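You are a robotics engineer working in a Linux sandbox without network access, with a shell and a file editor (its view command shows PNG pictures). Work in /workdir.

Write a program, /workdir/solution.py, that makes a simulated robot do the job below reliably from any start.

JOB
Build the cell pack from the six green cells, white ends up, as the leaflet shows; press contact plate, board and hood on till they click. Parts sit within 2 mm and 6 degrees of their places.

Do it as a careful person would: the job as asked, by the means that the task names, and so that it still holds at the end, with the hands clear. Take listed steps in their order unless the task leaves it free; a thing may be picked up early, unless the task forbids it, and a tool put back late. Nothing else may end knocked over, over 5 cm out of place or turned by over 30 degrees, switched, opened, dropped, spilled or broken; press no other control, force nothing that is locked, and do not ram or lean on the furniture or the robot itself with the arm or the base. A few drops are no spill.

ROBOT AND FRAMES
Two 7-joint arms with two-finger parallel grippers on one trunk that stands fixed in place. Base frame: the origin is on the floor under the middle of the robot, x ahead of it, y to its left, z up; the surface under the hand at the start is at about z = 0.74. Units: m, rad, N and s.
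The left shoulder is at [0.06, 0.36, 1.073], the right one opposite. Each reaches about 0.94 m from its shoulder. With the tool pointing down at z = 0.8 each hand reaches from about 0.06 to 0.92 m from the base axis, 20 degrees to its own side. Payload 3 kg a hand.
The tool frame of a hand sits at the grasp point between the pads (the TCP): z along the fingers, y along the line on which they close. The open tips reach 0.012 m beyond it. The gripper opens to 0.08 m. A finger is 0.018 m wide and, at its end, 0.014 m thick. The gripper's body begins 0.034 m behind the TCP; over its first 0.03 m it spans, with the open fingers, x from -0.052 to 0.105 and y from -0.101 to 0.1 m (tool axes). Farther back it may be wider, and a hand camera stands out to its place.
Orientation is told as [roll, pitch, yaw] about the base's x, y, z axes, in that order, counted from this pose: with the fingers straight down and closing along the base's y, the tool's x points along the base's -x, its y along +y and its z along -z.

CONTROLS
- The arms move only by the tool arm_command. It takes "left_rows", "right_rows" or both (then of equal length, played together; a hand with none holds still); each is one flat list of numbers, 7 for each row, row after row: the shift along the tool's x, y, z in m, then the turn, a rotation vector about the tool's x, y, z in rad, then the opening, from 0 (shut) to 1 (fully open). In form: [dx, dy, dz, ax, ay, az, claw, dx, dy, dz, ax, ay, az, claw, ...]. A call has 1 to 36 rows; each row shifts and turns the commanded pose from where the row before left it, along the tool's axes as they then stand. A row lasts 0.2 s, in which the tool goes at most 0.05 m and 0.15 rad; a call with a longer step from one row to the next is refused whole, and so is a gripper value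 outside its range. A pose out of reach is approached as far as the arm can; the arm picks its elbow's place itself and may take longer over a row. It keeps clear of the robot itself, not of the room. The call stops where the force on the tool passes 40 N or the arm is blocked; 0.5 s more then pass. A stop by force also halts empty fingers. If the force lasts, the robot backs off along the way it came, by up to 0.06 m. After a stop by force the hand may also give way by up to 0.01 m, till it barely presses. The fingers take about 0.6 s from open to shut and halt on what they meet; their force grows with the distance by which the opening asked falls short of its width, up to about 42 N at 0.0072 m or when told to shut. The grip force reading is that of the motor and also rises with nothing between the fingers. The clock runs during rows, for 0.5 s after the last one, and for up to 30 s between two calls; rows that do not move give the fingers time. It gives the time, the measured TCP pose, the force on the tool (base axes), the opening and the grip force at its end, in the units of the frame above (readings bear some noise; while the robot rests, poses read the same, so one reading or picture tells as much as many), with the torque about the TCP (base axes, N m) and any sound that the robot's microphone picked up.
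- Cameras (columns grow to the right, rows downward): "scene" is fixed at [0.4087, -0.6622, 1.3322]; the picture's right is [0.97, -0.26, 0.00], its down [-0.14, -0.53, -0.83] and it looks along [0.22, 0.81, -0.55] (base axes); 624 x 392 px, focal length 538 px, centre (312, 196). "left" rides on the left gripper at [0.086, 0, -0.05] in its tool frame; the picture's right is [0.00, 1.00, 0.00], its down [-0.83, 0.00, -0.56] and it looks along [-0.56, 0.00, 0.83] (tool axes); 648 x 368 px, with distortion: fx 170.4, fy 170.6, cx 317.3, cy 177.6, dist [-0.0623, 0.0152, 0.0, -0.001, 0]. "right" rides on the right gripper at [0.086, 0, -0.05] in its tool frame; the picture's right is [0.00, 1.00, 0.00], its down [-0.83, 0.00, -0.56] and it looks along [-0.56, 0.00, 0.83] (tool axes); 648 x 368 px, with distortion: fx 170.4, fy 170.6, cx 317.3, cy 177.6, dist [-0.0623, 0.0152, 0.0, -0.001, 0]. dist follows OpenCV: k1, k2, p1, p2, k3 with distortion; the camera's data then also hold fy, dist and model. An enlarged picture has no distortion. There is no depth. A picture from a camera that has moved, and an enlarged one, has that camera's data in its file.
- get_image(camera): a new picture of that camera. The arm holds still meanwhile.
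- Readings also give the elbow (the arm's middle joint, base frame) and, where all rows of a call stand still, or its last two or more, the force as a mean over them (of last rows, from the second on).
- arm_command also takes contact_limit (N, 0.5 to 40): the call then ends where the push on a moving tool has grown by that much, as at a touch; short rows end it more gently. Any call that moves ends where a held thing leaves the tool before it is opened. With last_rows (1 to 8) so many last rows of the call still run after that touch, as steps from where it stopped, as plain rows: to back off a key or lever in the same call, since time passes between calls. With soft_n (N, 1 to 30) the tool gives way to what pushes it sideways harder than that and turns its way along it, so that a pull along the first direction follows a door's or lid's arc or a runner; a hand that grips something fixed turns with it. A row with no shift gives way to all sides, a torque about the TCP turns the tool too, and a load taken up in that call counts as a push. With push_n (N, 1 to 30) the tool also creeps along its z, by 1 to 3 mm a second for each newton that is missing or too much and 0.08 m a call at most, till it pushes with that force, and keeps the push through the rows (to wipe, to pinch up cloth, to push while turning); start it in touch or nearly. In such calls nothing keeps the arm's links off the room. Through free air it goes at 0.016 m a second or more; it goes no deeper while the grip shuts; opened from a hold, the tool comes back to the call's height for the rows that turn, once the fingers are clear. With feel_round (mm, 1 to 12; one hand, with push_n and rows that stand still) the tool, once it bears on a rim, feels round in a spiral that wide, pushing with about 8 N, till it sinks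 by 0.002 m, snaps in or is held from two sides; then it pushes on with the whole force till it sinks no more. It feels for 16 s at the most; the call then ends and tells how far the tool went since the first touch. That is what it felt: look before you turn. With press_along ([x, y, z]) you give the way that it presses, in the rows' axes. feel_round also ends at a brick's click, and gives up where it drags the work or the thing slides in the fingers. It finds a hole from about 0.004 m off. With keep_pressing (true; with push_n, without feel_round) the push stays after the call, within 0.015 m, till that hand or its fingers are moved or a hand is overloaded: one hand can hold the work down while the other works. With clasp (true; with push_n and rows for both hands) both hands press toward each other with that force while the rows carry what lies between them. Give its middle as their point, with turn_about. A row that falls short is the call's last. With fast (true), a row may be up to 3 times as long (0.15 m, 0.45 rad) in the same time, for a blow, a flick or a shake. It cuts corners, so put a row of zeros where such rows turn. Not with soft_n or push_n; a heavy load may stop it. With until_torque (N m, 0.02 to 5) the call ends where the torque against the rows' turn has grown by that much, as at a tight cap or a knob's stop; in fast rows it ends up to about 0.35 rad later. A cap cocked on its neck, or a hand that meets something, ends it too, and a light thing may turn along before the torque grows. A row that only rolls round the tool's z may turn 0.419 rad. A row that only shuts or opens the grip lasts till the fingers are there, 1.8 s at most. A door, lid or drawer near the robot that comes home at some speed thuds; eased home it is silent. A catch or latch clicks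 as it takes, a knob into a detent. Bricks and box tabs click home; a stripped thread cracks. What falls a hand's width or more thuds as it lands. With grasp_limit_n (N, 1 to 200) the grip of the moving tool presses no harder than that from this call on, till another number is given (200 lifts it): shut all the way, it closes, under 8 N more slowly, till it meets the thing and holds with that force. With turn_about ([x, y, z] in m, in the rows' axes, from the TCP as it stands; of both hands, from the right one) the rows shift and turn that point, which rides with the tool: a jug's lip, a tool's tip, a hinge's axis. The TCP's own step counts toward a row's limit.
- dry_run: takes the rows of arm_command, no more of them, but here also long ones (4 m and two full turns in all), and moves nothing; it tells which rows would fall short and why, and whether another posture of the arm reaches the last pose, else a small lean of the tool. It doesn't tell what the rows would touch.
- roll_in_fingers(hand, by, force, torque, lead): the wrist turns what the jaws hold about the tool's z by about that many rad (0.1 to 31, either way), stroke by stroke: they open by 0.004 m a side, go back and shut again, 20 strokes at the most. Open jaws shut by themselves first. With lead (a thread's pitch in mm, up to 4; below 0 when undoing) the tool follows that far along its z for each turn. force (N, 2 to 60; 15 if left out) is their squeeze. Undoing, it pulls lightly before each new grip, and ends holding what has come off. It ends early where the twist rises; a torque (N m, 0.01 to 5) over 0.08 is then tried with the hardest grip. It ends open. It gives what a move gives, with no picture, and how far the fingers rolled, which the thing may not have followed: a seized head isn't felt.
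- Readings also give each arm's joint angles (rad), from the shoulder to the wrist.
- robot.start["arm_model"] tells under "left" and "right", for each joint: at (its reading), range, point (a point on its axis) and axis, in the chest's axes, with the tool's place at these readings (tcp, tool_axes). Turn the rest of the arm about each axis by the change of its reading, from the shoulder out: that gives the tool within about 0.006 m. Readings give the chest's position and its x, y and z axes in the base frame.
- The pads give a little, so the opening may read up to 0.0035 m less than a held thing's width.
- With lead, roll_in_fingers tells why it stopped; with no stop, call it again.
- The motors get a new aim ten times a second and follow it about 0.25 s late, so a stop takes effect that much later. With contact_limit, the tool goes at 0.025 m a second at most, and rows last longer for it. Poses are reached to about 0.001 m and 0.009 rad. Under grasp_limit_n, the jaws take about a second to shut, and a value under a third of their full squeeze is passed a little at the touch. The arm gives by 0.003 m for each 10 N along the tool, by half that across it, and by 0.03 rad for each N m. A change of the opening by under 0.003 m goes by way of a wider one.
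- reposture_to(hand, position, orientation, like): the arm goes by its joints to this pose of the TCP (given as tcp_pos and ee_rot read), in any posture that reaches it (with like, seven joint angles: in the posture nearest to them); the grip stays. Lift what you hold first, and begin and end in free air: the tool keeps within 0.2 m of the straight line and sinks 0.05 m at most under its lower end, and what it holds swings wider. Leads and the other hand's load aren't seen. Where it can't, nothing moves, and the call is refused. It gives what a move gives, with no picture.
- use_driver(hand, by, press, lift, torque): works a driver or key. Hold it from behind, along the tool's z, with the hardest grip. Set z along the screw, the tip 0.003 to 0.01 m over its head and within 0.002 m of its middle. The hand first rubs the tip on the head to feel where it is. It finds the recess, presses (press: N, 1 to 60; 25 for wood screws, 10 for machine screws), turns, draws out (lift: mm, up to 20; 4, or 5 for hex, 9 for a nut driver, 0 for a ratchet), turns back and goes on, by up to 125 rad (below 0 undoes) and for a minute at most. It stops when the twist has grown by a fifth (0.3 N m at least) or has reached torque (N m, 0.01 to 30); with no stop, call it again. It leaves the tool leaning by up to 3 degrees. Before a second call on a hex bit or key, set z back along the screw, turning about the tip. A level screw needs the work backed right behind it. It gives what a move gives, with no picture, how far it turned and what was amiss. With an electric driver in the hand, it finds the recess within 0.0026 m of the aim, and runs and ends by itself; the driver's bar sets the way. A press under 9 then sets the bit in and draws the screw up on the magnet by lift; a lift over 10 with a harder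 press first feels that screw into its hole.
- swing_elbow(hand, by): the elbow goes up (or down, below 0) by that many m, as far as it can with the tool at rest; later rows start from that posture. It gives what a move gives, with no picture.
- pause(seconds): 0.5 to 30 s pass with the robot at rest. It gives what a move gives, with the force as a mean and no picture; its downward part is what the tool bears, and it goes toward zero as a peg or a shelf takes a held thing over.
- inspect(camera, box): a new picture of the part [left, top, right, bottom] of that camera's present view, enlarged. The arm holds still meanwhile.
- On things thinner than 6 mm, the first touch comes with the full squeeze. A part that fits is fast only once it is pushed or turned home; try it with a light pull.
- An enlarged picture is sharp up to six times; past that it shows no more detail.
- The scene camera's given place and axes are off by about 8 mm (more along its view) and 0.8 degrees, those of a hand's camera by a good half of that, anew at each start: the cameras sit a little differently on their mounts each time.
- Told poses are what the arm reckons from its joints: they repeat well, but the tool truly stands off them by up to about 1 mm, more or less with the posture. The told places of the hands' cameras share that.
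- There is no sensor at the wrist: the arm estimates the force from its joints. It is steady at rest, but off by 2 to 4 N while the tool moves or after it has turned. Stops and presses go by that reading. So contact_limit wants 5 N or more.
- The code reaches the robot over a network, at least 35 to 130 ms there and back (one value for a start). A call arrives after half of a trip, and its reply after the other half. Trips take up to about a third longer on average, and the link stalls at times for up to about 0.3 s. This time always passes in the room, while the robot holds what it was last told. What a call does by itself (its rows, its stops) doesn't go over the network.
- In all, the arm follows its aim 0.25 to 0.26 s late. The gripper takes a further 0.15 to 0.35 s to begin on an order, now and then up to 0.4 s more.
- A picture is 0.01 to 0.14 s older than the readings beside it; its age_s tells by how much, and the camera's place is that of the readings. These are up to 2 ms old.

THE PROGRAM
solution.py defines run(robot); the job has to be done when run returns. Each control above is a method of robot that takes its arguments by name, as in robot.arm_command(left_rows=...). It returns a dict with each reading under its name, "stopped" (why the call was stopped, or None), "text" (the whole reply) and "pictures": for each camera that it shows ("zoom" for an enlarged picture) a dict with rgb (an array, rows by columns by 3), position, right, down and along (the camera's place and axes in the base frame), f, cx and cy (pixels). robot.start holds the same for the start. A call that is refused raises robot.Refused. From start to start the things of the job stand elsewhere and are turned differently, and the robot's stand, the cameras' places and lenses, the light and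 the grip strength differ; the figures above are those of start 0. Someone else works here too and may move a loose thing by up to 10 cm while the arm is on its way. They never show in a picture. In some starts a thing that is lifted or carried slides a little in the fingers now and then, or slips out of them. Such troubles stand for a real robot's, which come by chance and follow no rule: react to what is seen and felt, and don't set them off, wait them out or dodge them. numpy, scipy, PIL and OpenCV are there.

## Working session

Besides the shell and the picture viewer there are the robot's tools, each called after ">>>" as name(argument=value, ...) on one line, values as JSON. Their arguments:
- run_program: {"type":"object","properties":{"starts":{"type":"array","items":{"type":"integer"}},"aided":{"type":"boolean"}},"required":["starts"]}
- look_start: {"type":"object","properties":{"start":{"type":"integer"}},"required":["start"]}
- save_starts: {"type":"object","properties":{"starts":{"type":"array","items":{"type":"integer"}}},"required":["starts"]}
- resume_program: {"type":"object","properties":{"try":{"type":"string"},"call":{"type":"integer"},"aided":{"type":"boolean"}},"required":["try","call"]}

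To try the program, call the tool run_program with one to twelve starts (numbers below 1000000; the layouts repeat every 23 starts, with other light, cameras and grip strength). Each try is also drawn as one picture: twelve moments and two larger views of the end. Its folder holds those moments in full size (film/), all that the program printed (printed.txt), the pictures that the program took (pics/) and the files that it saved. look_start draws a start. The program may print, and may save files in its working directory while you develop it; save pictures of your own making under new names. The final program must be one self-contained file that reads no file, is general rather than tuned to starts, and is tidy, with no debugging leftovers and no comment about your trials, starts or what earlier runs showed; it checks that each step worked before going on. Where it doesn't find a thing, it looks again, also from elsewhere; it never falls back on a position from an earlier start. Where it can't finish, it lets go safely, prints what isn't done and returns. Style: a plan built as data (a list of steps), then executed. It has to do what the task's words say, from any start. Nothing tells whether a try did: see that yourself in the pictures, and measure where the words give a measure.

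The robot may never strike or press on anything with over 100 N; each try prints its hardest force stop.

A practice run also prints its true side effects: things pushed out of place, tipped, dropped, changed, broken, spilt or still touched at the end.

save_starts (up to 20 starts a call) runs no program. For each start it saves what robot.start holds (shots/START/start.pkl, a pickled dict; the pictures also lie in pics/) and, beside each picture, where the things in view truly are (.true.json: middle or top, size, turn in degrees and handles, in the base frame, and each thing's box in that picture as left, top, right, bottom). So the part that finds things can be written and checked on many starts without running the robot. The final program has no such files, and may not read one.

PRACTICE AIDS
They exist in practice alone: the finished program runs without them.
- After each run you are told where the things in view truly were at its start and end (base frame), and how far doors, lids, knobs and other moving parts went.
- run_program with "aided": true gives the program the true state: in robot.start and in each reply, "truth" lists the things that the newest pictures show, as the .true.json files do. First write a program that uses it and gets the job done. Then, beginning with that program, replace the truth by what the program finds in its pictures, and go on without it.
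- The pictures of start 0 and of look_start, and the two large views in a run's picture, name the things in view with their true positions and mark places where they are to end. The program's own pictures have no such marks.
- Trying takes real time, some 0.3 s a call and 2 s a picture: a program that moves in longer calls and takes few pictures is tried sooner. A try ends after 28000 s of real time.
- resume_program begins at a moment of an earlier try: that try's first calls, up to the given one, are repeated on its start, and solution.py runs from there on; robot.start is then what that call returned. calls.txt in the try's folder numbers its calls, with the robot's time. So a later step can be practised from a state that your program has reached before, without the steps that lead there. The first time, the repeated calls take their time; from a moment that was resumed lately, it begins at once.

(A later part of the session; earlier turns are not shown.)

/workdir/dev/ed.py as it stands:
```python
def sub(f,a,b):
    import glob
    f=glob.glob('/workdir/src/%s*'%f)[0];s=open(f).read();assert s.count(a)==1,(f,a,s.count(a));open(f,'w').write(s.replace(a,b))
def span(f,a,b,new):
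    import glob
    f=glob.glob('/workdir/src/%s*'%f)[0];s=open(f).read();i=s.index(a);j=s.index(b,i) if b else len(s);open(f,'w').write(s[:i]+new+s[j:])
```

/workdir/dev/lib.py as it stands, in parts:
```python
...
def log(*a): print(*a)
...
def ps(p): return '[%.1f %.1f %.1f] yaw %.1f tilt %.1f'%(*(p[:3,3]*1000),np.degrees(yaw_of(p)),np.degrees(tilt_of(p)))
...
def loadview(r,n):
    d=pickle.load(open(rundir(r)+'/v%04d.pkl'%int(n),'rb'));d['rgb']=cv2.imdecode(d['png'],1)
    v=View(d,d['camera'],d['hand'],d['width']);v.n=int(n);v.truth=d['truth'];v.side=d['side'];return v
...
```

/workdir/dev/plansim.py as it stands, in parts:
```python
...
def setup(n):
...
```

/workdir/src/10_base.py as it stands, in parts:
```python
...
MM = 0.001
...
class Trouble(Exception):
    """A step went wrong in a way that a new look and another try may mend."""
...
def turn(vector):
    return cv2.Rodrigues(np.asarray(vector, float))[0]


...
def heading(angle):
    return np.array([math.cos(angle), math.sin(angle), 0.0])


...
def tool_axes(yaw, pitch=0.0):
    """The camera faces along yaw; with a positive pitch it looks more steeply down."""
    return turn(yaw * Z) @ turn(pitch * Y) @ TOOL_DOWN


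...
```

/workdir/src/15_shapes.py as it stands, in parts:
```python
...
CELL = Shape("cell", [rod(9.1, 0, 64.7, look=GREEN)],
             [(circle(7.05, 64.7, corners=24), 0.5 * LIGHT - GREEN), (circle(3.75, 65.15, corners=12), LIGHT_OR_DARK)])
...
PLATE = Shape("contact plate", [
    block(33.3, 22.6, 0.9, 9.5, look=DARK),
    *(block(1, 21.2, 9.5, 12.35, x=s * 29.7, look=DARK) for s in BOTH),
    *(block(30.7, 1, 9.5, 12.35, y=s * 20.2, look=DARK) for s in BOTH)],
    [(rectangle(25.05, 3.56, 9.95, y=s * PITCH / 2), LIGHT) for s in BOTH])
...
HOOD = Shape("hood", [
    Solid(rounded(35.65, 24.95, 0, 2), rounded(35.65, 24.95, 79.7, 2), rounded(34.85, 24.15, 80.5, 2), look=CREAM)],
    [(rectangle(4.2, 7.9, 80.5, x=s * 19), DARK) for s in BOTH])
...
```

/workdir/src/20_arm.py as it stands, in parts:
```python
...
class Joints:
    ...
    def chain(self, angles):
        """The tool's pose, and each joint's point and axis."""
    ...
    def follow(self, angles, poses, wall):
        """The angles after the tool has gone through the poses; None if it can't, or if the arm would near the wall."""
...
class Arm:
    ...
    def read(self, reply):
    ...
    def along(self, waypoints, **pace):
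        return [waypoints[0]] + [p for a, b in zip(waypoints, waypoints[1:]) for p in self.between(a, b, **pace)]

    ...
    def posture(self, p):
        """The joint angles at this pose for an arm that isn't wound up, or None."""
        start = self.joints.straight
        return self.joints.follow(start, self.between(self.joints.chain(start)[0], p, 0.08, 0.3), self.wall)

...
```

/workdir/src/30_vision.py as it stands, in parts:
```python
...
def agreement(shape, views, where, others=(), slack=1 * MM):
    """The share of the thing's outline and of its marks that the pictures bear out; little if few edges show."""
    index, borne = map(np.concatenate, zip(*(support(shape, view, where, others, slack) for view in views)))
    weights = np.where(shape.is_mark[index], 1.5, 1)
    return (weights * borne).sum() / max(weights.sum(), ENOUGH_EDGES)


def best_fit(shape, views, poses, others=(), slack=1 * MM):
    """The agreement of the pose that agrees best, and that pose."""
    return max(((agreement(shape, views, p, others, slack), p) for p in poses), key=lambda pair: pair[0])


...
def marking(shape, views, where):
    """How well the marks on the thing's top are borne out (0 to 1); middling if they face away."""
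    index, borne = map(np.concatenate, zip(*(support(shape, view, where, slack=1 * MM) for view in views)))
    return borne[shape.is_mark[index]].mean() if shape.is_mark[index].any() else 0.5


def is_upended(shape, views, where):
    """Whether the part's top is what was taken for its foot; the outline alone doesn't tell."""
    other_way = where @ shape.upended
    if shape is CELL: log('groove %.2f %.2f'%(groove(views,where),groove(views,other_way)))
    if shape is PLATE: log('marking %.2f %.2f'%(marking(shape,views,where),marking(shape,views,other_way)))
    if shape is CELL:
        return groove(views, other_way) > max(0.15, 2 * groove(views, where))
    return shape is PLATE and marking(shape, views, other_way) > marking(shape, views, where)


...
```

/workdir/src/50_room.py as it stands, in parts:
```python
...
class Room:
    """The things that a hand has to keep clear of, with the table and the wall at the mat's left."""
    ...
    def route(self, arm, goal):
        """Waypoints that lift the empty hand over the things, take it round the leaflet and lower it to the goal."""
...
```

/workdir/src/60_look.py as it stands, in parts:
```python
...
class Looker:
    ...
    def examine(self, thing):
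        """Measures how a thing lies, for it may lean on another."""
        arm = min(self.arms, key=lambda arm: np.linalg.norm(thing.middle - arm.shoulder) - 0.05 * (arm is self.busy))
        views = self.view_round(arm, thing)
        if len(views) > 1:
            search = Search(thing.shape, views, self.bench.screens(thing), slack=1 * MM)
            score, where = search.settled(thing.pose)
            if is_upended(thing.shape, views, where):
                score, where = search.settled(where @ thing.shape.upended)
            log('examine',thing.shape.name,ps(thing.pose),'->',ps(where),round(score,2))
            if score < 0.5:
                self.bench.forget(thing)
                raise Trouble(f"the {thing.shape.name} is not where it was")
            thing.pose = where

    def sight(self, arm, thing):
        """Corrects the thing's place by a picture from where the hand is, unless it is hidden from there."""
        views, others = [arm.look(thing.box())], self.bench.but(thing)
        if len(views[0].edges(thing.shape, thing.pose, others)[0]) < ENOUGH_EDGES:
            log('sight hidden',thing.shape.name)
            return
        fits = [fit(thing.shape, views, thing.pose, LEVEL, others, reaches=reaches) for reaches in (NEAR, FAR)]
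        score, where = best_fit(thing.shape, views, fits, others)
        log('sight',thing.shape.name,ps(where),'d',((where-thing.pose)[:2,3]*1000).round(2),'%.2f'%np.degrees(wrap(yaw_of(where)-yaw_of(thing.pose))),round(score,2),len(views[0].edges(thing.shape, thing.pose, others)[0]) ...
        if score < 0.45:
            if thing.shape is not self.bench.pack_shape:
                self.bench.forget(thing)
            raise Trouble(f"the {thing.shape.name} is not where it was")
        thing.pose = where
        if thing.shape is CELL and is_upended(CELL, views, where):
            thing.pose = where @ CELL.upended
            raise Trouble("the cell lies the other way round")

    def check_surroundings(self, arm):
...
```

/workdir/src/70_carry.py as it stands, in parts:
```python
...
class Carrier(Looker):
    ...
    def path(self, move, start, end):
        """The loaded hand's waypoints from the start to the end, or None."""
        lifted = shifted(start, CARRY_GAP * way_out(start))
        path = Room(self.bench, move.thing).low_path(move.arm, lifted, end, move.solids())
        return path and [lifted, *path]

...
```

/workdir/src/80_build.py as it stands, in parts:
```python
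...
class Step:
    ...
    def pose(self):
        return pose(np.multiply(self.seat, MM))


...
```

```bash
cd /workdir && grep -v '^  #\|^groove' runs/024_start4/log.txt | awk '/^STEP press the contact/{f=1} f' | head -75 | cut -c1-170
```

```text
STEP press the contact plate on 0
marking 1.00 0.50
examine contact plate [656.8 -76.8 740.0] yaw 80.4 tilt 0.0 -> [658.0 -76.7 740.0] yaw 80.6 tilt 0.0 1.0
plan contact plate right 1.5 45.2 from [658.0 -76.7 753.5] yaw 80.6 tilt 0.0 to [443.3 -21.1 836.1] yaw 90.3 tilt 0.0 cost 0.11 gap 26.1
sight contact plate [658.3 -76.9 740.0] yaw 80.6 tilt 0.0 d [ 0.3  -0.19] 0.02 1.0 263
held contact plate [-0.2 -0.0 -13.2] yaw -0.3 tilt 0.1 -> [0.3 -0.2 -13.5] yaw -0.1 tilt 0.2 0.98
sight pack [444.0 -21.0 739.9] yaw -89.5 tilt 0.0 d [0.61 0.14] 0.20 0.94 401
INJECT contact plate [0.7 -1.2 83.1] yaw -180.0 tilt 0.2 [-0. -0.  0.]
TROUBLE test drop
STEP press the contact plate on 1
on pack contact plate [0.2 -0.5 63.1] yaw 179.1 tilt 0.0 0.8
size [443.9 -21.0 740.3] yaw -90.0 tilt 0.0 d [-0.09 -0.09  0.45] 0.88
REL contact plate [0.2 0.0 1.0] yaw -0.3 tilt 0.4 0.9 False
PUSH 10 825.4 1
size [444.0 -21.4 740.9] yaw -90.0 tilt 0.0 d [ 0.12 -0.34  0.62] 0.84
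REL contact plate [0.2 0.1 -0.6] yaw -0.4 tilt 0.5 0.89 False
STEP press the board on 0
examine board [667.0 26.8 740.0] yaw 117.9 tilt 0.0 -> [668.5 27.0 740.0] yaw 117.6 tilt 0.0 1.0
plan board left 5 45 from [668.5 27.0 757.0] yaw 27.6 tilt 0.0 to [444.0 -21.4 845.3] yaw 0.0 tilt 0.0 cost 0.04 gap 30.0
sight board [668.5 27.1 740.0] yaw 117.6 tilt 0.0 d [0.02 0.18] 0.03 0.98 158
held board [-0.1 0.0 -16.6] yaw 90.1 tilt 0.2 -> [-0.1 0.2 -16.5] yaw 90.2 tilt 0.1 0.77
sight pack [444.0 -21.0 740.9] yaw -90.1 tilt 0.0 d [0.03 0.41] -0.09 0.95 288
DOWN [ 0.29 -0.38  1.21] short -2.0
PUSH 10 829.8 1
size [443.6 -21.5 740.3] yaw -90.2 tilt 0.0 d [-0.46 -0.52 -0.68] 0.93
REL board [0.0 0.5 0.1] yaw -0.1 tilt 0.4 0.92 False
STEP press the hood on 0
plan hood right 58 49.9 from [689.3 -287.0 810.0] yaw 57.5 tilt 0.0 to [443.6 -21.5 908.3] yaw 89.8 tilt 0.0 cost 0.28 gap 30.0
size [443.1 -21.1 740.2] yaw -90.0 tilt 0.0 d [-0.49  0.41 -0.1 ] 0.94
sight hood [690.4 -286.8 740.0] yaw 57.4 tilt 0.0 d [1.14 0.21] -0.07 0.83 253
held hood [-0.2 0.0 -69.9] yaw -0.0 tilt 0.0 -> [-0.5 -0.2 -70.1] yaw 0.3 tilt 0.3 0.96
sight pack [443.5 -21.4 740.2] yaw -90.1 tilt 0.0 d [ 0.47 -0.32] -0.02 0.91 176
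INJECT hood [0.6 -6.6 98.4] yaw 179.9 tilt 0.3 [-7. -1.  0.]
TROUBLE test drop
STEP press the hood on 1
found hood [366.1 -193.2 764.9] yaw 108.2 tilt 90.0 0.94
examine hood [366.1 -193.2 764.9] yaw 108.2 tilt 90.0 -> [365.8 -192.4 764.9] yaw 108.6 tilt 90.0 0.82
plan hood right 58 49.9 from [633.0 -75.6 775.6] yaw 0.0 tilt 40.0 to [605.6 -40.6 812.6] yaw 0.0 tilt 50.0 cost 1.59 gap 30.0
plan hood right 58 49.9 from [643.0 -85.6 775.6] yaw 0.0 tilt 40.0 to [605.6 -40.6 812.6] yaw 0.0 tilt 50.0 cost 1.62 gap 30.0
plan hood right 46 71.3 from [621.0 -75.6 764.9] yaw -0.0 tilt 40.0 to [605.6 -40.6 800.6] yaw -0.0 tilt 50.0 cost 1.60 gap 30.0
plan hood right 46 71.3 from [631.0 -85.6 764.9] yaw -0.0 tilt 40.0 to [605.6 -40.6 800.6] yaw -0.0 tilt 50.0 cost 1.63 gap 30.0
plan hood right 46 71.3 from [417.9 -174.9 764.9] yaw 18.6 tilt 0.0 to [620.4 -80.6 764.9] yaw 0.0 tilt 0.0 cost 0.48 gap 19.8
sight hood [365.7 -192.7 764.9] yaw 108.4 tilt 90.0 d [-0.11 -0.31] -0.18 0.92 204
held hood [-54.4 0.0 0.3] yaw 89.7 tilt 89.9 -> [-54.5 -0.5 0.4] yaw 89.8 tilt 90.5 0.92
examine hood [565.3 -79.7 764.9] yaw 90.0 tilt 90.0 -> [565.4 -79.9 764.9] yaw 89.9 tilt 90.0 0.95
plan hood right 46 71.3 from [626.0 -79.9 764.9] yaw -0.1 tilt 40.0 to [605.6 -40.6 800.6] yaw -0.0 tilt 50.0 cost 1.62 gap 30.0
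sight hood [565.6 -79.8 764.9] yaw 89.8 tilt 90.0 d [0.23 0.03] -0.14 1.0 157
held hood [-46.7 0.1 -39.1] yaw 90.1 tilt 50.2 -> [-46.3 -0.1 -39.7] yaw 90.2 tilt 49.9 0.94
plan hood right 58 49.9 from [606.0 -40.5 810.0] yaw 90.0 tilt 0.0 to [443.5 -21.4 908.2] yaw 89.9 tilt 0.0 cost 0.13 gap 30.0
size [443.2 -21.4 740.3] yaw -89.9 tilt 0.0 d [-0.3  -0.02  0.16] 0.95
sight hood [605.1 -39.7 740.0] yaw 89.3 tilt 0.0 d [-0.86  0.76] -0.70 0.75 253
held hood [-0.5 -0.1 -70.0] yaw 0.1 tilt 0.2 -> [-0.6 -0.4 -70.0] yaw 0.4 tilt 0.2 0.73
sight pack [443.4 -21.3 740.3] yaw -90.0 tilt 0.0 d [0.19 0.08] -0.15 0.96 176
DOWN [ 0.38  0.32 74.63] short -2.0
held hood [-0.6 -0.4 -70.0] yaw 0.4 tilt 0.2 -> [-0.9 -0.2 -69.6] yaw 1.0 tilt 0.5 0.77
sight pack [443.9 -21.3 740.3] yaw -90.0 tilt 0.0 d [0.46 0.07] 0.03 0.95 176
DOWN [-0.07 -0.37 75.19] short -2.0
held hood [-0.9 -0.2 -69.6] yaw 1.0 tilt 0.5 -> [-0.9 -0.1 -69.6] yaw 1.3 tilt 0.5 0.75
sight pack [443.6 -21.0 740.3] yaw -90.0 tilt 0.0 d [-0.25  0.28] 0.02 0.94 176
DOWN [ 0.18  0.5  75.29] short -2.0
TROUBLE the hood doesn't go into its place
STEP press the hood on 2
found hood [223.6 -62.4 764.9] yaw 179.6 tilt 90.0 0.78
examine hood [223.6 -62.4 764.9] yaw 179.6 tilt 90.0 -> [221.9 -57.2 766.1] yaw 175.2 tilt 89.9 0.26
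TROUBLE the hood is not where it was
STEP press the hood on 3
found hood [586.3 -119.9 740.0] yaw 90.8 tilt 0.0 0.72
plan hood right 58 49.9 from [586.3 -119.9 810.0] yaw 90.8 tilt 0.0 to [443.6 -21.0 908.3] yaw 90.0 tilt 0.0 cost 0.13 gap 30.0
size [443.2 -21.3 740.1] yaw -90.0 tilt 0.0 d [-0.43 -0.33 -0.22] 0.95
sight hood [585.7 -119.4 740.0] yaw 90.9 tilt 0.0 d [-0.53  0.41] 0.12 0.75 253
held hood [0.5 0.2 -70.5] yaw 0.0 tilt 0.3 -> [0.2 0.3 -69.9] yaw 0.0 tilt 0.4 0.7
sight pack [443.5 -21.1 740.1] yaw -90.0 tilt 0.0 d [0.26 0.19] -0.04 0.96 176
DOWN [-0.18  0.12 75.4 ] short -2.0
held hood [0.2 0.3 -69.9] yaw 0.0 tilt 0.4 -> [0.3 0.2 -70.0] yaw -0.2 tilt 0.4 0.76
sight pack [443.6 -21.2 740.1] yaw -90.0 tilt 0.0 d [ 0.13 -0.04] -0.01 0.96 176
```

```bash
cd /workdir && awk '/^STEP put cell 6/{f=1} f' runs/024_start13/log.txt | head -60 | cut -c1-200; grep -B8 'no free way' runs/024_start4/log.txt | cut -c1-200
```

```text
STEP put cell 6 into the tray 0
  #254 look f=193
plan cell left 31 18.2 from [346.1 308.4 756.4] yaw 37.3 tilt 44.7 to [540.9 115.0 785.0] yaw 30.0 tilt 50.0 cost 1.52 gap 30.0
  #255 384.3 l n24 [343.9 309.2 811.5] [-0.003, 0.784, 0.649] E [ 211  368 1363] F [-2.1, -1.0, -0.8] w 0.0314 0.1  
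  #256 look f=724
sight cell [306.4 281.3 752.4] yaw 33.9 tilt 94.7 d [-3.48  0.44] -3.32 1.0 83
groove 0.01 0.53
TROUBLE the cell lies the other way round
STEP put cell 6 into the tray 1
  #257 385.9 l n4 [343.6 308.4 960.4] [-0.004, 0.778, 0.649] E [  79  361 1399] F [-0.1, -0.5, -3.1] w 0.0314 0.0  
  #258 388.8 l n11 [ 378.3  120.  1100. ] [0.0, -0.079, 0.104] E [ -55  340 1378] F [0.8, 0.2, 0.2] w 0.08 0.0  
  #259 look f=460
  #260 look f=227
  #261 391.1 l n7 [ 518.4  311.7 1099.8] [-0.002, -0.079, -0.098] E [  36  350 1399] F [2.5, -0.8, -1.5] w 0.08 0.2  
  #262 look f=460
  #263 look f=227
  #264 393.1 l n6 [377.8 330.2 959.9] [-0.005, -0.004, -0.396] E [ -36  361 1385] F [1.8, -0.3, -0.3] w 0.08 0.0  
  #265 395.8 r n10 [ 419.9   -0.3 1100.5] [0.0, -0.077, -0.002] E [  62 -321 1397] F [-0.6, 1.0, -3.3] w 0.08 0.1  
  #266 look f=460
  #267 look f=227
  #268 397.9 r n6 [ 459.5 -201.  1100.2] [0.002, -0.073, 0.349] E [   4 -364 1395] F [-2.4, 0.6, -2.0] w 0.08 0.0  
  #269 look f=460
  #270 look f=227
  #271 400.6 r n6 [ 378.7 -330.4  960.5] [0.0, 0.004, 0.4] E [ -33 -377 1386] F [-0.8, 0.7, -2.0] w 0.08 0.1  
  #272 look f=971
plan cell left 44 18.2 from [311.5 284.7 756.5] yaw -146.1 tilt 35.3 to [452.2 178.9 799.0] yaw 180.0 tilt 50.0 cost 1.28 gap 30.0
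  #273 402.2 l n1 [377.7 330.5 959.9] [-0.005, -0.002, -0.396] E [ -36  361 1385] F [0.8, -0.6, -0.7] w 0.0314 0.1  
  #274 403.1 repost left [0.086, -0.543, 0.007, 2.918, 0.012, 0.766, -0.314] [ 0.1  -0.54 -0.    2.92 -0.    0.77 -0.31] None
TROUBLE the left arm has no free way
STEP put cell 6 into the tray 2
  #275 406.3 l n9 [ 599.5  118.4 1099.3] [0.007, -0.08, 0.096] E [ 158  321 1382] F [0.4, -0.2, -1.2] w 0.08 0.2  
  #276 look f=460
  #277 look f=227
  #278 409.4 l n7 [ 440.1  308.9 1100. ] [0.003, -0.077, -0.104] E [ -45  362 1382] F [1.2, -1.7, -0.1] w 0.08 0.1  
  #279 look f=460
  #280 look f=227
  #281 411.5 l n5 [380.  329.9 960.3] [0.002, 0.004, -0.403] E [ -32  372 1386] F [2.0, -2.5, -0.2] w 0.08 0.1  
  #282 414.3 r n11 [ 640.    0. 1099.] [0.002, -0.075, -0.005] E [ 231 -274 1337] F [-1.0, -2.2, -2.5] w 0.08 0.0  
  #283 look f=460
  #284 look f=227
  #285 418.0 r n9 [ 380.4 -199.7 1100.9] [-0.002, -0.077, 0.349] E [ -70 -392 1371] F [-1.8, -0.1, 0.1] w 0.08 0.1  
  #286 look f=460
  #287 look f=227
  #288 420.7 r n6 [ 379.  -329.9  961.4] [0.004, 0.002, 0.398] E [ -32 -382 1385] F [-1.3, 0.0, -0.6] w 0.08 0.1  
  #289 look f=971
plan cell left 44 18.2 from [311.5 284.7 756.5] yaw -146.1 tilt 35.3 to [452.2 178.9 799.0] yaw 180.0 tilt 50.0 cost 1.28 gap 30.0
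  #290 422.8 l n1 [379.8 329.8 960.2] [0.002, 0.003, -0.401] E [ -32  372 1386] F [-0.2, -1.2, -0.5] w 0.031 0.1  
  #291 423.7 repost left [0.11, -0.541, -0.017, 2.915, -0.017, 0.77, -0.295] [ 0.1  -0.54 -0.    2.92 -0.    0.77 -0.31] None
TROUBLE the left arm has no free way
STEP put cell 6 into the tray 3
  #292 425.8 l n7 [ 419.6  120.5 1100.8] [-0.002, -0.084, 0.099] E [ -12  341 1391] F [1.1, -0.4, 0.3] w 0.08 0.1  
  #293 look f=460
  #294 look f=227
  #295 428.4 l n8 [ 619.5  311.  1100.4] [-0.007, -0.08, -0.098] E [ 135  353 1391] F [1.4, -1.4, 0.2] w 0.08 0.2  
  #296 look f=460
  #297 look f=227
  #298 430.9 l n8 [379.9 330.1 960.3] [-0.002, -0.002, -0.4] E [ -34  357 1386] F [2.8, -2.2, 1.4] w 0.08 0.1  
  #299 434.3 r n10 [ 459.9   -0.5 1100.3] [-0.004, -0.08, -0.005] E [  94 -314 1394] F [-1.5, -0.6, -2.7] w 0.08 0.1  
  #300 look f=460
  #301 look f=227
held cell [-40.5 -0.1 -43.4] yaw 0.2 tilt 50.4 -> [-40.1 -0.1 -43.6] yaw 0.2 tilt 51.1 0.79
  #246 368.2 l n1 [558.9  98.5 805.2] [0.005, -0.895, -0.009] E [ 102   46 1152] F [-1.0, -1.5, -2.7] w 0.0174 29.0  
  #247 369.9 l n7 [559.1  98.5 798.9] [0.005, -0.895, -0.009] E [ 107   47 1152] F [2.0, 1.1, -0.2] w 0.0174 29.2 {'contact_limit': 5} stopped in row 6 (left hand): touch
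  #248 371.3 l n1 [558.6  98.8 798.9] [0.005, -0.895, -0.009] E [ 106   47 1152] F [2.0, 0.6, -1.1] w 0.0302 0.2  
  #249 372.5 l n3 [558.2  98.6 844.2] [0.005, -0.895, -0.009] E [  99   61 1198] F [3.2, 2.7, -1.4] w 0.0302 0.1  
plan cell left 53.7 18.2 from [568.1 98.6 805.7] yaw 0.0 tilt 0.0 to [433.3 -42.3 888.7] yaw 0.3 tilt 0.0 cost 0.00 gap 30.0
  #250 374.5 l n2 [558.2  99.  904.7] [0.005, -0.897, -0.005] E [  84   90 1255] F [2.9, 0.8, 1.2] w 0.0314 0.0  
  #251 381.0 repost left [-1.407, -0.801, 1.984, 2.548, -0.051, -0.424, 1.011] [-1.41 -0.79  2.    2.55 -0.02 -0.42  0.97] None
TROUBLE the left arm has no free way
```

```bash
cd /workdir && grep -v '^  #\|^groove' runs/024_start9/log.txt | awk '/^STEP press the contact/{f=1} f' | head -40 | cut -c1-170; for s in 3 6 8; do echo == $s; grep -A14 '^INJECT' <(grep -v '^  #\|^groove\|^plan\|^size' runs/024_start$s/log.txt) | grep '^INJECT\|^found\|^on pack\|^gone\|^REL\|^PUSH\|^TROUBLE\|^examine' | grep -v 'test drop' | cut -c1-140; done
```

```text
STEP press the contact plate on 0
marking 1.00 0.50
examine contact plate [689.2 -113.5 740.0] yaw 58.6 tilt 0.0 -> [690.6 -114.1 740.0] yaw 58.6 tilt 0.0 1.0
plan contact plate right 1.5 45.2 from [690.6 -114.1 753.5] yaw 58.6 tilt 0.0 to [476.5 4.1 837.0] yaw 89.4 tilt 0.0 cost 0.08 gap 30.0
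sight contact plate [690.9 -113.8 740.0] yaw 58.6 tilt 0.0 d [0.35 0.3 ] 0.00 1.0 240
held contact plate [0.2 -0.0 -13.7] yaw -0.3 tilt 0.1 -> [0.5 -0.1 -14.0] yaw -0.0 tilt 0.2 0.97
sight pack [476.8 4.7 740.8] yaw -90.5 tilt 0.0 d [0.33 0.63] 0.06 0.97 394
INJECT contact plate [0.9 0.3 83.0] yaw -179.8 tilt 0.2 [-0.  0.  0.]
TROUBLE test drop
STEP press the contact plate on 1
found contact plate [491.6 -1.6 734.6] yaw 85.6 tilt 15.1 0.74
gone pack [476.8 4.7 740.8] yaw -90.5 tilt 0.0
TROUBLE no pack is in sight
STEP press the contact plate on 2
gone contact plate [491.6 -1.6 734.6] yaw 85.6 tilt 15.1
TROUBLE no loose contact plate is in sight
STEP press the contact plate on 3
TROUBLE no loose contact plate is in sight
STEP press the contact plate on 4
found contact plate [464.1 2.9 762.6] yaw -88.6 tilt 90.0 0.66
TROUBLE no pack is in sight
STEP press the contact plate on 5
TROUBLE no pack is in sight
STEP press the contact plate on 6
gone contact plate [464.1 2.9 762.6] yaw -88.6 tilt 90.0
TROUBLE no loose contact plate is in sight
STEP press the contact plate on 7
TROUBLE no loose contact plate is in sight
STEP press the contact plate on 8
found contact plate [463.8 3.1 762.6] yaw -89.5 tilt 90.0 0.64
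TROUBLE no pack is in sight
STEP press the contact plate on 9
TROUBLE no pack is in sight
END calls 467 real 1216 cpu 383 MB 246
== 3
INJECT cell [-4.0 -4.1 83.7] yaw 90.3 tilt 0.3 [5. 5. 0.]
found cell [351.3 -86.6 749.1] yaw 136.7 tilt 90.0 0.83
TROUBLE the left hand stopped: the held thing left the tool
found cell [847.1 289.5 757.7] yaw 81.6 tilt 100.2 0.94
examine cell [351.3 -86.6 749.1] yaw 136.7 tilt 90.0 -> [351.6 -87.3 749.1] yaw 136.5 tilt 90.0 0.87
TROUBLE the right hand stopped: the held thing left the tool
found cell [307.8 -44.0 749.1] yaw -46.4 tilt 90.0 0.96
examine cell [307.8 -44.0 749.1] yaw -46.4 tilt 90.0 -> [352.9 -91.4 749.1] yaw -46.4 tilt 90.0 0.88
INJECT board [11.1 -9.4 87.5] yaw -179.7 tilt 0.1 [-10. -10.   0.]
on pack board [12.1 -9.4 76.4] yaw -178.9 tilt 0.0 0.78
examine board [389.5 -5.9 816.2] yaw 92.0 tilt 0.0 -> [390.2 -6.4 816.2] yaw 91.2 tilt 0.0 0.97
PUSH 10 833.3 1
REL board [0.1 0.1 0.7] yaw 1.4 tilt 0.6 0.93 False
INJECT hood [0.7 -7.5 97.5] yaw -0.0 tilt 0.1 [-7. -0.  0.]
found hood [374.4 5.4 764.9] yaw -90.2 tilt 90.0 0.88
examine hood [374.4 5.4 764.9] yaw -90.2 tilt 90.0 -> [373.6 7.3 764.9] yaw -90.3 tilt 90.0 0.87
PUSH 10 827.4 1
REL hood [-0.3 0.4 1.1] yaw -0.3 tilt 0.1 0.99 True
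== 6
INJECT cell [-21.7 -13.1 82.7] yaw 90.5 tilt 0.1 [-3.  1.  0.]
on pack cell [-20.6 12.1 5.9] yaw 90.9 tilt 0.0 0.82
TROUBLE the pack is not where it was
found cell [659.0 9.2 740.0] yaw 0.0 tilt 0.0 0.94
gone pack [479.6 -9.6 740.1] yaw -90.9 tilt 0.0
TROUBLE no pack is in sight
INJECT contact plate [0.6 -0.0 83.4] yaw -0.2 tilt 0.2 [-0. -0.  0.]
on pack contact plate [0.6 1.2 62.6] yaw 179.8 tilt 0.0 0.93
REL contact plate [0.1 0.2 0.9] yaw -0.1 tilt 0.3 0.99 False
PUSH 10 825.8 1
REL contact plate [0.0 0.0 -0.5] yaw -0.1 tilt 0.4 0.99 False
examine board [765.0 -136.3 740.0] yaw -1.0 tilt 0.0 -> [765.8 -137.5 740.0] yaw -1.1 tilt 0.0 1.0
examine board [658.4 30.0 739.8] yaw 0.0 tilt 0.0 -> [657.6 30.2 739.8] yaw 0.4 tilt 0.0 1.0
INJECT board [10.7 -7.6 88.1] yaw -0.2 tilt 0.1 [-11.  -8.   0.]
on pack board [10.3 -7.8 75.4] yaw 179.9 tilt 0.0 0.86
examine board [473.6 -3.7 816.2] yaw 75.4 tilt 0.0 -> [473.3 -3.6 816.2] yaw 74.9 tilt 0.0 0.98
PUSH 10 829.7 1
REL board [0.1 0.6 0.1] yaw -0.3 tilt 0.5 0.91 False
== 8
INJECT cell [3.9 24.2 83.0] yaw 90.1 tilt 0.2 [13. -4.  0.]
found cell [509.7 -10.2 749.1] yaw 4.9 tilt 90.0 0.92
REL cell [0.5 0.4 -0.0] yaw 0.1 tilt 0.8 0.9 False
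REL cell [-0.1 0.9 0.1] yaw -0.1 tilt 0.7 0.95 False
INJECT contact plate [-0.4 -0.5 84.6] yaw 0.1 tilt 0.3 [0. 0. 0.]
on pack contact plate [0.0 1.2 63.1] yaw -179.4 tilt 0.0 0.92
REL contact plate [0.2 0.3 0.8] yaw -0.5 tilt 0.2 0.99 False
PUSH 10 824.9 1
REL contact plate [0.2 -0.0 -0.3] yaw -0.4 tilt 0.2 0.98 False
examine board [741.0 -81.1 740.0] yaw 93.6 tilt 0.0 -> [739.7 -80.4 742.0] yaw 89.9 tilt 4.4 0.96
examine board [559.6 -140.5 739.8] yaw 90.0 tilt 0.0 -> [559.8 -139.7 739.8] yaw 90.3 tilt 0.0 1.0
TROUBLE a hood nearby seems to have moved
INJECT board [3.4 -0.8 87.1] yaw -179.8 tilt 0.3 [ 0. -3.  0.]
on pack board [1.6 1.5 73.6] yaw -179.4 tilt 6.6 0.75
REL board [2.1 0.9 2.2] yaw 1.4 tilt 2.1 0.9 False
PUSH 10 840.2 0
PUSH 18 839.9 0
PUSH 26 839.5 0
REL board [2.5 0.5 2.5] yaw 1.7 tilt 2.0 0.92 False
PUSH 10 840.0 0
PUSH 18 839.8 0
PUSH 26 839.2 0
REL board [3.0 0.4 1.7] yaw 1.2 tilt 3.3 0.92 False
PUSH 10 840.0 0
PUSH 18 839.8 0
```

```bash
cd /workdir && grep -h '^on pack' runs/0*/log.txt | awk '{print $3,$NF}' | sort | uniq -c | tr '\n' ';'; echo; sed -n 1,40p dev/plansim.py; cat dev/show2.py; grep -B3 '^examine hood\|^sight hood' runs/024_start4/log.txt | grep -v '^  #.* [lr] n' | cut -c1-90 | head -24
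```

```text
      1 board 0.75;      1 board 0.78;      1 board 0.86;      1 cell 0.78;      1 cell 0.82;      1 contact 0.37;      1 contact 0.4;      2 contact 0.43;      1 contact 0.8;      1 contact 0.92;      1 contact 0.93;
# offline: can a fallen part be brought to an upright seating grasp?
exec(open('/workdir/dev/lib.py').read())
sys.path.insert(0,'/workdir/dev'); from lay import things
LOGS=[]
def log(*a): LOGS.append(' '.join(map(str,a)))
SH={'cell tray':TRAY,'green cell':CELL,'contact plate':PLATE,'usb board':BOARD,'case hood':HOOD}
class R:
    def __init__(s,n): s.start=pickle.load(open(f'/workdir/shots/{n}/start.pkl','rb'))
def setup(n):
    J=Builder(R(n)); b=J.bench; T=things(n)
    st=[np.array(t['centre']) for t in T if t['name']=='cell stand']
    st=st[0]*[1,1,0] if st else np.array([.76,.3,0])
    P=lambda x,y,yaw=0: pose(st+[x,y,.74],turn(np.radians(yaw)*Z))
    b.mat=Thing(MAT,P(-.08,-.175))
    b.things=[Thing(LEAFLET,P(.224,-.19)),Thing(STAND,P(0,0,90)),Thing(DEAD_CELL,P(-.024,.072)),Thing(DEAD_CELL,P(.024,-.024)),Thing(REST,P(.05,-.325,90))]
    for t in T:
        if t['name'] in SH: b.things.append(Thing(SH[t['name']],pose([*t['centre'][:2],.74],turn(np.radians(t['yaw'])*Z))))
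    J.arms[0].wall=Room(b).wall
    return J
def build(J,k):
    b=J.bench; tray=b.pack
    goals=[(g,c+0.6*abs(g[0,0])) for g,c in J.standing_goals(tray,0.48*X,3.0) if J.is_shared(g[:3,3],.045)]
    tray.pose=max(turned(min(goals,key=lambda e:e[1])[0],ACROSS),key=lambda w:w[0,1])
    for s in PLAN[2:2+k]: b.join(min(b.all(s.shape),key=lambda p:apart(p.pose,tray.pose)),s.pose)
    s=PLAN[2+k]; return s,min(b.all(s.shape),key=lambda p:apart(p.pose,tray.pose))
def solve(J,s,part):
    def shift(m):
        if 0.1<tilt_of(m.goal)<1.5: m.goal=pose([*m.goal[:2,3],.74],turn(yaw_of(m.goal)*Z))
        m.thing.pose=m.goal
    def push(arm,path): part.pose=shifted(part.pose,0.8*(path[2]-path[1])[:3,3])
    J.shift=shift; J.push=push; J.find_anew=lambda t:0
    for i in range(5):
        if J.plan(part,[(J.over_pack(x),0) for x in J.seats(s)],True): return i
        try: J.make_handy(part)
        except Trouble: return -1
    return -2
if __name__=='__main__':
    rng=np.random.default_rng(int(sys.argv[3]) if len(sys.argv)>3 else 0); res=[]; mode=sys.argv[1]; t0=time.time()
    for it in range(int(sys.argv[2])):
        n=it%23; J=setup(n); k={'hood':8,'plate':6,'board':7}.get(mode,rng.integers(6)); s,part=build(J,k); pack=J.bench.pack; p0=part.pose[:3,3].copy()
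# show2.py cols scale run:n run:n ...
exec(open('/workdir/dev/lib.py').read())
sheet([label(draw(loadview(*a.split(':')),[]),a) for a in sys.argv[3:]],int(sys.argv[1]),float(sys.argv[2]))
size [443.1 -21.1 740.2] yaw -90.0 tilt 0.0 d [-0.49  0.41 -0.1 ] 0.94
  #381 look f=487
sight hood [690.4 -286.8 740.0] yaw 57.4 tilt 0.0 d [1.14 0.21] -0.07 0.83 253
--
  #413 look f=474
  #415 look f=444
examine hood [366.1 -193.2 764.9] yaw 108.2 tilt 90.0 -> [365.8 -192.4 764.9] yaw 108.6 ti
--
plan hood right 46 71.3 from [417.9 -174.9 764.9] yaw 18.6 tilt 0.0 to [620.4 -80.6 764.9]
  #417 look f=482
sight hood [365.7 -192.7 764.9] yaw 108.4 tilt 90.0 d [-0.11 -0.31] -0.18 0.92 204
--
  #429 look f=547
  #431 look f=447
examine hood [565.3 -79.7 764.9] yaw 90.0 tilt 90.0 -> [565.4 -79.9 764.9] yaw 89.9 tilt 9
plan hood right 46 71.3 from [626.0 -79.9 764.9] yaw -0.1 tilt 40.0 to [605.6 -40.6 800.6]
  #433 look f=576
sight hood [565.6 -79.8 764.9] yaw 89.8 tilt 90.0 d [0.23 0.03] -0.14 1.0 157
--
size [443.2 -21.4 740.3] yaw -89.9 tilt 0.0 d [-0.3  -0.02  0.16] 0.95
  #451 look f=487
sight hood [605.1 -39.7 740.0] yaw 89.3 tilt 0.0 d [-0.86  0.76] -0.70 0.75 253
--
  #500 look f=454
```

```bash
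cd /workdir && python3 dev/show2.py 3 0.6 24_4:381 24_4:413 24_4:415 24_4:429 24_4:433 24_4:451; cat > dev/u1.py <<'E'
exec(open('/workdir/dev/lib.py').read())
import re
for f in sorted(glob.glob('/workdir/runs/0*_start*/log.txt')):
    r=re.search(r'(\d+)_start(\d+)',f); run='%d_%s'%(int(r[1]),r[2])
    if int(r[1])<19: continue
    looks=[]
    for l in open(f):
        m=re.match(r'  #(\d+) look',l)
        if m: looks.append(int(m[1]))
        m=re.match(r'(sight hood|examine hood .*->) \[(\S+) (\S+) (\S+)\] yaw (\S+) tilt (\S+)',l)
        if m:
            x,y,z,yaw,tilt=map(float,m.groups()[1:])
            try: views=[loadview(run,n) for n in looks[-(1 if m[1][0]=='s' else 2):]]
            except FileNotFoundError: continue
            if tilt<5: w=pose(np.array([x,y,z])*MM,turn(np.radians(yaw)*Z))
            else:
                c=[pose(np.array([x,y,z])*MM,turn(np.radians(tilt)*heading(np.radians(yaw+k*90)))@turn(np.radians(yaw)*Z)) for k in range(4)]
                w=best_fit(HOOD,views,c)[1]
            if tilt>5 or marking(HOOD,views,w)<0.9: print(run,looks[-1],m[1][:5],'tilt %.0f'%tilt,'agree %.2f %.2f'%(agreement(HOOD,views,w),agreement(HOOD,views,w@HOOD.upended)),'marks %.2f %.2f'%(marking(HOOD,views,w),marking(HOOD,views,w@HOOD.upended)))
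E
python3 dev/u1.py
```

```text
19_34 375 exami tilt 90 agree 0.70 0.75 marks 0.35 0.50
19_34 377 sight tilt 90 agree 0.98 0.98 marks 0.50 0.50
19_34 409 exami tilt 90 agree 0.64 0.69 marks 0.34 0.50
19_34 411 sight tilt 90 agree 0.99 0.99 marks 0.50 0.50
22_43 458 exami tilt 90 agree 0.96 0.97 marks 0.50 0.99
22_43 460 sight tilt 90 agree 0.98 0.96 marks 0.50 0.93
22_43 487 sight tilt 0 agree 0.38 0.45 marks 0.19 0.50
22_43 505 exami tilt 90 agree 0.95 0.95 marks 0.50 0.96
22_43 509 sight tilt 90 agree 0.99 0.99 marks 0.50 0.50
22_43 534 sight tilt 0 agree 0.74 1.00 marks 0.00 0.50
22_43 558 exami tilt 90 agree 0.98 0.85 marks 0.50 0.16
22_43 560 sight tilt 90 agree 1.00 0.75 marks 0.50 0.05
22_43 577 exami tilt 90 agree 0.97 0.74 marks 0.50 0.08
22_43 579 sight tilt 90 agree 1.00 0.73 marks 0.50 0.00
22_43 593 exami tilt 90 agree 0.97 0.71 marks 0.50 0.06
22_43 596 sight tilt 90 agree 1.00 1.00 marks 0.50 0.50
22_43 692 sight tilt 0 agree 0.96 0.98 marks 0.87 0.50
24_3 609 exami tilt 90 agree 0.87 0.83 marks 1.00 0.50
24_3 611 sight tilt 90 agree 0.96 0.96 marks 0.50 0.50
24_4 415 exami tilt 90 agree 0.82 0.76 marks 0.50 0.62
24_4 417 sight tilt 90 agree 0.93 0.91 marks 0.50 0.81
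24_4 431 exami tilt 90 agree 0.95 0.92 marks 0.50 0.77
24_4 433 sight tilt 90 agree 1.00 1.00 marks 0.50 0.50
24_4 451 sight tilt 0 agree 0.75 0.99 marks 0.09 0.50
24_4 502 exami tilt 90 agree 0.19 0.14 marks 0.50 0.05
24_4 522 sight tilt 0 agree 0.76 0.99 marks 0.10 0.50
24_4 575 sight tilt 0 agree 0.76 0.99 marks 0.10 0.50
24_4 631 sight tilt 0 agree 0.76 1.00 marks 0.12 0.50
24_4 690 exami tilt 86 agree 0.28 0.25 marks 0.50 0.00
24_4 712 sight tilt 0 agree 0.77 1.00 marks 0.13 0.50
24_4 766 sight tilt 0 agree 0.75 0.99 marks 0.08 0.50
24_4 825 sight tilt 0 agree 0.78 1.00 marks 0.14 0.50
```

View /workdir/dev/v.png

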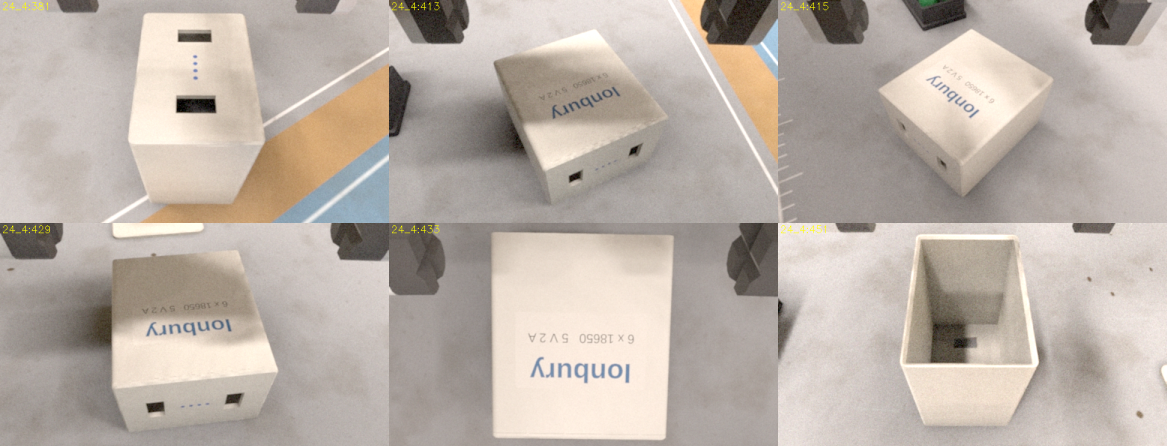

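```bash
cd /workdir && python3 - <<'E'
import sys; sys.path.insert(0,'dev')
from ed import *
sub('30',"    if shape is PLATE: log(","    if shape in (PLATE,HOOD): log(")
sub('30',"return shape is PLATE and marking(","return shape in (PLATE, HOOD) and marking(")
sub('60','''        if thing.shape is CELL and is_upended(CELL, views, where):
            thing.pose = where @ CELL.upended
            raise Trouble("the cell lies the other way round")
''','''        if is_upended(thing.shape, views, where):
            thing.pose = where @ thing.shape.upended
            raise Trouble(f"the {thing.shape.name} is the other way round")
''')
E
sed -n 40,80p dev/plansim.py; cat > dev/r1.py <<'E'
__name__='x'
exec(open('/workdir/dev/plansim.py').read())
J=setup(13); arm=J.arms[0]; room=Room(J.bench)
print(arm.joints.low,arm.joints.high)
def trace(ang,route):
    for p in arm.along(route,swing=0.2):
        lo,hi=arm.joints.low,arm.joints.high; arm.joints.low,arm.joints.high=lo-9,hi+9
        a=arm.joints.follow(ang,[p],9); arm.joints.low,arm.joints.high=lo,hi
        if a is None: print('fail',ps(p)); break
        ang=a; print(p[:3,3].round(3),ang.round(2),np.flatnonzero((ang<lo)|(ang>hi)),arm.joints.chain(ang)[1][3].round(2))
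goal=pose([.3115,.2847,.81],tool_axes(np.radians(-146.1),np.radians(35.3)))
for g in (goal,pose(goal[:3,3],tool_axes(np.radians(-146.1),np.radians(-35.3)))):
    print(arm.posture(g))
    if arm.posture(g) is not None: arm.aim=arm.rest; trace(arm.posture(arm.rest),[arm.rest,*room.route(arm,g)])
arm.aim=pose([.5582,.099,.9047],tool_axes(0,-0.897)); g=pose([.568,.0986,.852],tool_axes(0))
print(arm.posture(g)); trace(np.array([-1.407, -0.801, 1.984, 2.548, -0.051, -0.424, 1.011]),[arm.aim,*room.route(arm,g)])
E
python3 dev/r1.py
```

```text
        n=it%23; J=setup(n); k={'hood':8,'plate':6,'board':7}.get(mode,rng.integers(6)); s,part=build(J,k); pack=J.bench.pack; p0=part.pose[:3,3].copy()
        while True:
            u=rng.random() if mode=='way' else 1
            c=(p0+u*(pack.pose[:3,3]-p0)+rng.normal(0,.035 if mode=='way' else .05,3))*[1,1,0]
            if mode=='behind': c=(J.bench.one(STAND).pose[:3,3]+rng.uniform(-1,1,3)*[.13,.2,0])*[1,1,0]
            ways=lying(part.shape,.74)
            if mode=='up': ways=[pose(.74*Z)@CELL.upended]
            if mode=='stand': ways=[pose(.74*Z)]
            part.pose=shifted(ways[rng.integers(len(ways))],c)
            if all(o.distance(part.cloud)>0 for o in J.bench.but(part)): break
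        at=part.pose; gap=min((o.distance(part.cloud),o.shape.name) for o in J.bench.but(part)); LOGS.clear()
        r=solve(J,s,part); res.append(r)
        if r<0: print(n,k,r,len(LOGS),ps(at),'gap %.0f %s'%(gap[0]*1000,gap[1]))
    print(mode,dict(zip(*[x.tolist() for x in np.unique(res,return_counts=True)])),'%.1f s each'%((time.time()-t0)/len(res)))
[-2.8623 -1.7279 -2.8623  0.1047 -2.8623 -0.576  -3.6477] [2.8623 1.7279 2.8623 3.0369 2.8623 3.1241 2.0769]
[-0.3958 -0.0664  0.8135  3.015  -1.9125  0.4968 -0.2543]
[0.38 0.33 0.96] [ 0.1  -0.54 -0.    2.92 -0.    0.77 -0.31] [] [-0.03  0.37  1.39]
[0.375 0.327 0.955] [ 0.12 -0.56 -0.    2.96 -0.05  0.72 -0.4 ] [] [-0.04  0.37  1.38]
[0.37  0.324 0.949] [ 0.14 -0.59 -0.    3.   -0.1   0.67 -0.5 ] [] [-0.04  0.37  1.38]
[0.365 0.32  0.944] [ 0.15 -0.6   0.    3.04 -0.15  0.62 -0.59] [] [-0.05  0.38  1.38]
[0.36  0.317 0.939] [ 0.16 -0.62  0.01  3.07 -0.21  0.57 -0.67] [3] [-0.05  0.38  1.38]
[0.356 0.314 0.933] [ 0.17 -0.63  0.03  3.11 -0.28  0.52 -0.74] [3] [-0.06  0.38  1.38]
[0.351 0.311 0.928] [ 0.17 -0.64  0.05  3.14 -0.35  0.48 -0.82] [3] [-0.06  0.38  1.38]
[0.346 0.307 0.922] [ 0.16 -0.64  0.08  3.17 -0.43  0.44 -0.88] [3] [-0.06  0.37  1.38]
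[0.341 0.304 0.917] [ 0.14 -0.64  0.11  3.19 -0.51  0.4  -0.94] [3] [-0.06  0.37  1.37]
[0.336 0.301 0.912] [ 0.12 -0.64  0.16  3.21 -0.59  0.36 -0.98] [3] [-0.07  0.36  1.37]
[0.331 0.298 0.906] [ 0.09 -0.64  0.22  3.23 -0.68  0.33 -1.02] [3] [-0.07  0.35  1.37]
[0.326 0.294 0.901] [ 0.05 -0.64  0.29  3.24 -0.77  0.3  -1.05] [3] [-0.07  0.34  1.37]
[0.321 0.291 0.896] [ 0.02 -0.63  0.37  3.24 -0.87  0.27 -1.08] [3] [-0.07  0.33  1.37]
[0.316 0.288 0.89 ] [-0.02 -0.63  0.45  3.24 -0.96  0.26 -1.09] [3] [-0.07  0.32  1.37]
[0.312 0.285 0.885] [-0.05 -0.63  0.54  3.24 -1.04  0.25 -1.1 ] [3] [-0.07  0.31  1.37]
[0.312 0.285 0.848] [-0.68 -0.59  1.16  3.09 -1.57  0.01 -0.48] [3] [-0.01  0.21  1.35]
[0.312 0.285 0.81 ] [-1.08 -0.57  1.7   2.88 -2.2   0.03  0.34] [] [0.05 0.16 1.33]
[0.312 0.285 0.81 ] [-1.08 -0.57  1.7   2.88 -2.2   0.03  0.34] [] [0.05 0.16 1.33]
[ 0.3259  0.0889 -0.2062  2.8048  0.5616  0.8286 -2.9393]
[0.38 0.33 0.96] [ 0.1  -0.54 -0.    2.92 -0.    0.77 -0.31] [] [-0.03  0.37  1.39]
[0.375 0.327 0.955] [ 0.14 -0.53 -0.05  2.91  0.    0.79 -0.46] [] [-0.03  0.38  1.39]
[0.37  0.324 0.949] [ 0.18 -0.51 -0.1   2.91  0.01  0.81 -0.62] [] [-0.02  0.38  1.39]
[0.365 0.32  0.944] [ 0.23 -0.49 -0.15  2.9   0.02  0.83 -0.78] [] [-0.01  0.39  1.39]
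[0.36  0.317 0.939] [ 0.27 -0.48 -0.2   2.9   0.03  0.85 -0.94] [] [-0.01  0.39  1.39]
[0.356 0.314 0.933] [ 0.31 -0.46 -0.24  2.89  0.04  0.86 -1.1 ] [] [0.   0.4  1.39]
[0.351 0.311 0.928] [ 0.35 -0.44 -0.29  2.89  0.06  0.88 -1.26] [] [0.01 0.4  1.39]
[0.346 0.307 0.922] [ 0.39 -0.42 -0.34  2.88  0.08  0.9  -1.43] [] [0.02 0.41 1.39]
[0.341 0.304 0.917] [ 0.44 -0.4  -0.38  2.88  0.1   0.91 -1.6 ] [] [0.03 0.41 1.39]
[0.336 0.301 0.912] [ 0.48 -0.38 -0.43  2.87  0.12  0.93 -1.77] [] [0.03 0.41 1.39]
[0.331 0.298 0.906] [ 0.52 -0.35 -0.47  2.87  0.14  0.94 -1.94] [] [0.04 0.41 1.39]
[0.326 0.294 0.901] [ 0.56 -0.33 -0.52  2.86  0.17  0.95 -2.12] [] [0.05 0.41 1.4 ]
[0.321 0.291 0.896] [ 0.6  -0.3  -0.56  2.86  0.2   0.97 -2.3 ] [] [0.06 0.41 1.4 ]
[0.316 0.288 0.89 ] [ 0.64 -0.27 -0.6   2.85  0.24  0.99 -2.48] [] [0.07 0.41 1.4 ]
[0.312 0.285 0.885] [ 0.68 -0.24 -0.64  2.84  0.28  1.   -2.67] [] [0.08 0.4  1.4 ]
[0.312 0.285 0.848] [ 0.75 -0.07 -0.67  2.83  0.42  0.91 -2.81] [] [0.13 0.37 1.39]
[0.312 0.285 0.81 ] [ 0.8   0.11 -0.66  2.8   0.63  0.86 -2.99] [] [0.17 0.32 1.38]
[0.312 0.285 0.81 ] [ 0.8   0.11 -0.66  2.8   0.63  0.86 -2.99] [] [0.17 0.32 1.38]
[ 0.2648  0.4129  0.207   2.1413 -0.1465  0.6002  0.5759]
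[0.558 0.099 0.905] [-1.4  -0.8   1.98  2.55 -0.05 -0.42  1.02] [] [0.09 0.1  1.27]
[0.56  0.099 0.901] [-1.52 -0.59  2.04  2.51 -0.2  -0.24  0.96] [] [0.12 0.15 1.32]
[0.562 0.099 0.897] [-1.78 -0.39  2.26  2.44 -0.31 -0.02  0.9 ] [] [0.16 0.21 1.34]
[0.564 0.099 0.893] [-2.17 -0.29  2.66  2.37 -0.21  0.2   0.72] [] [0.18 0.25 1.35]
[0.566 0.099 0.889] [-2.38 -0.3   2.87  2.27 -0.02  0.43  0.53] [2] [0.2  0.26 1.35]
[0.568 0.099 0.885] [-2.47 -0.34  2.94  2.14  0.11  0.67  0.4 ] [2] [0.21 0.26 1.34]
[0.568 0.099 0.852] [-2.48 -0.41  2.95  2.15  0.13  0.6   0.39] [2] [0.23 0.25 1.33]
[0.568 0.099 0.852] [-2.48 -0.41  2.95  2.15  0.13  0.6   0.39] [2] [0.23 0.25 1.33]
```

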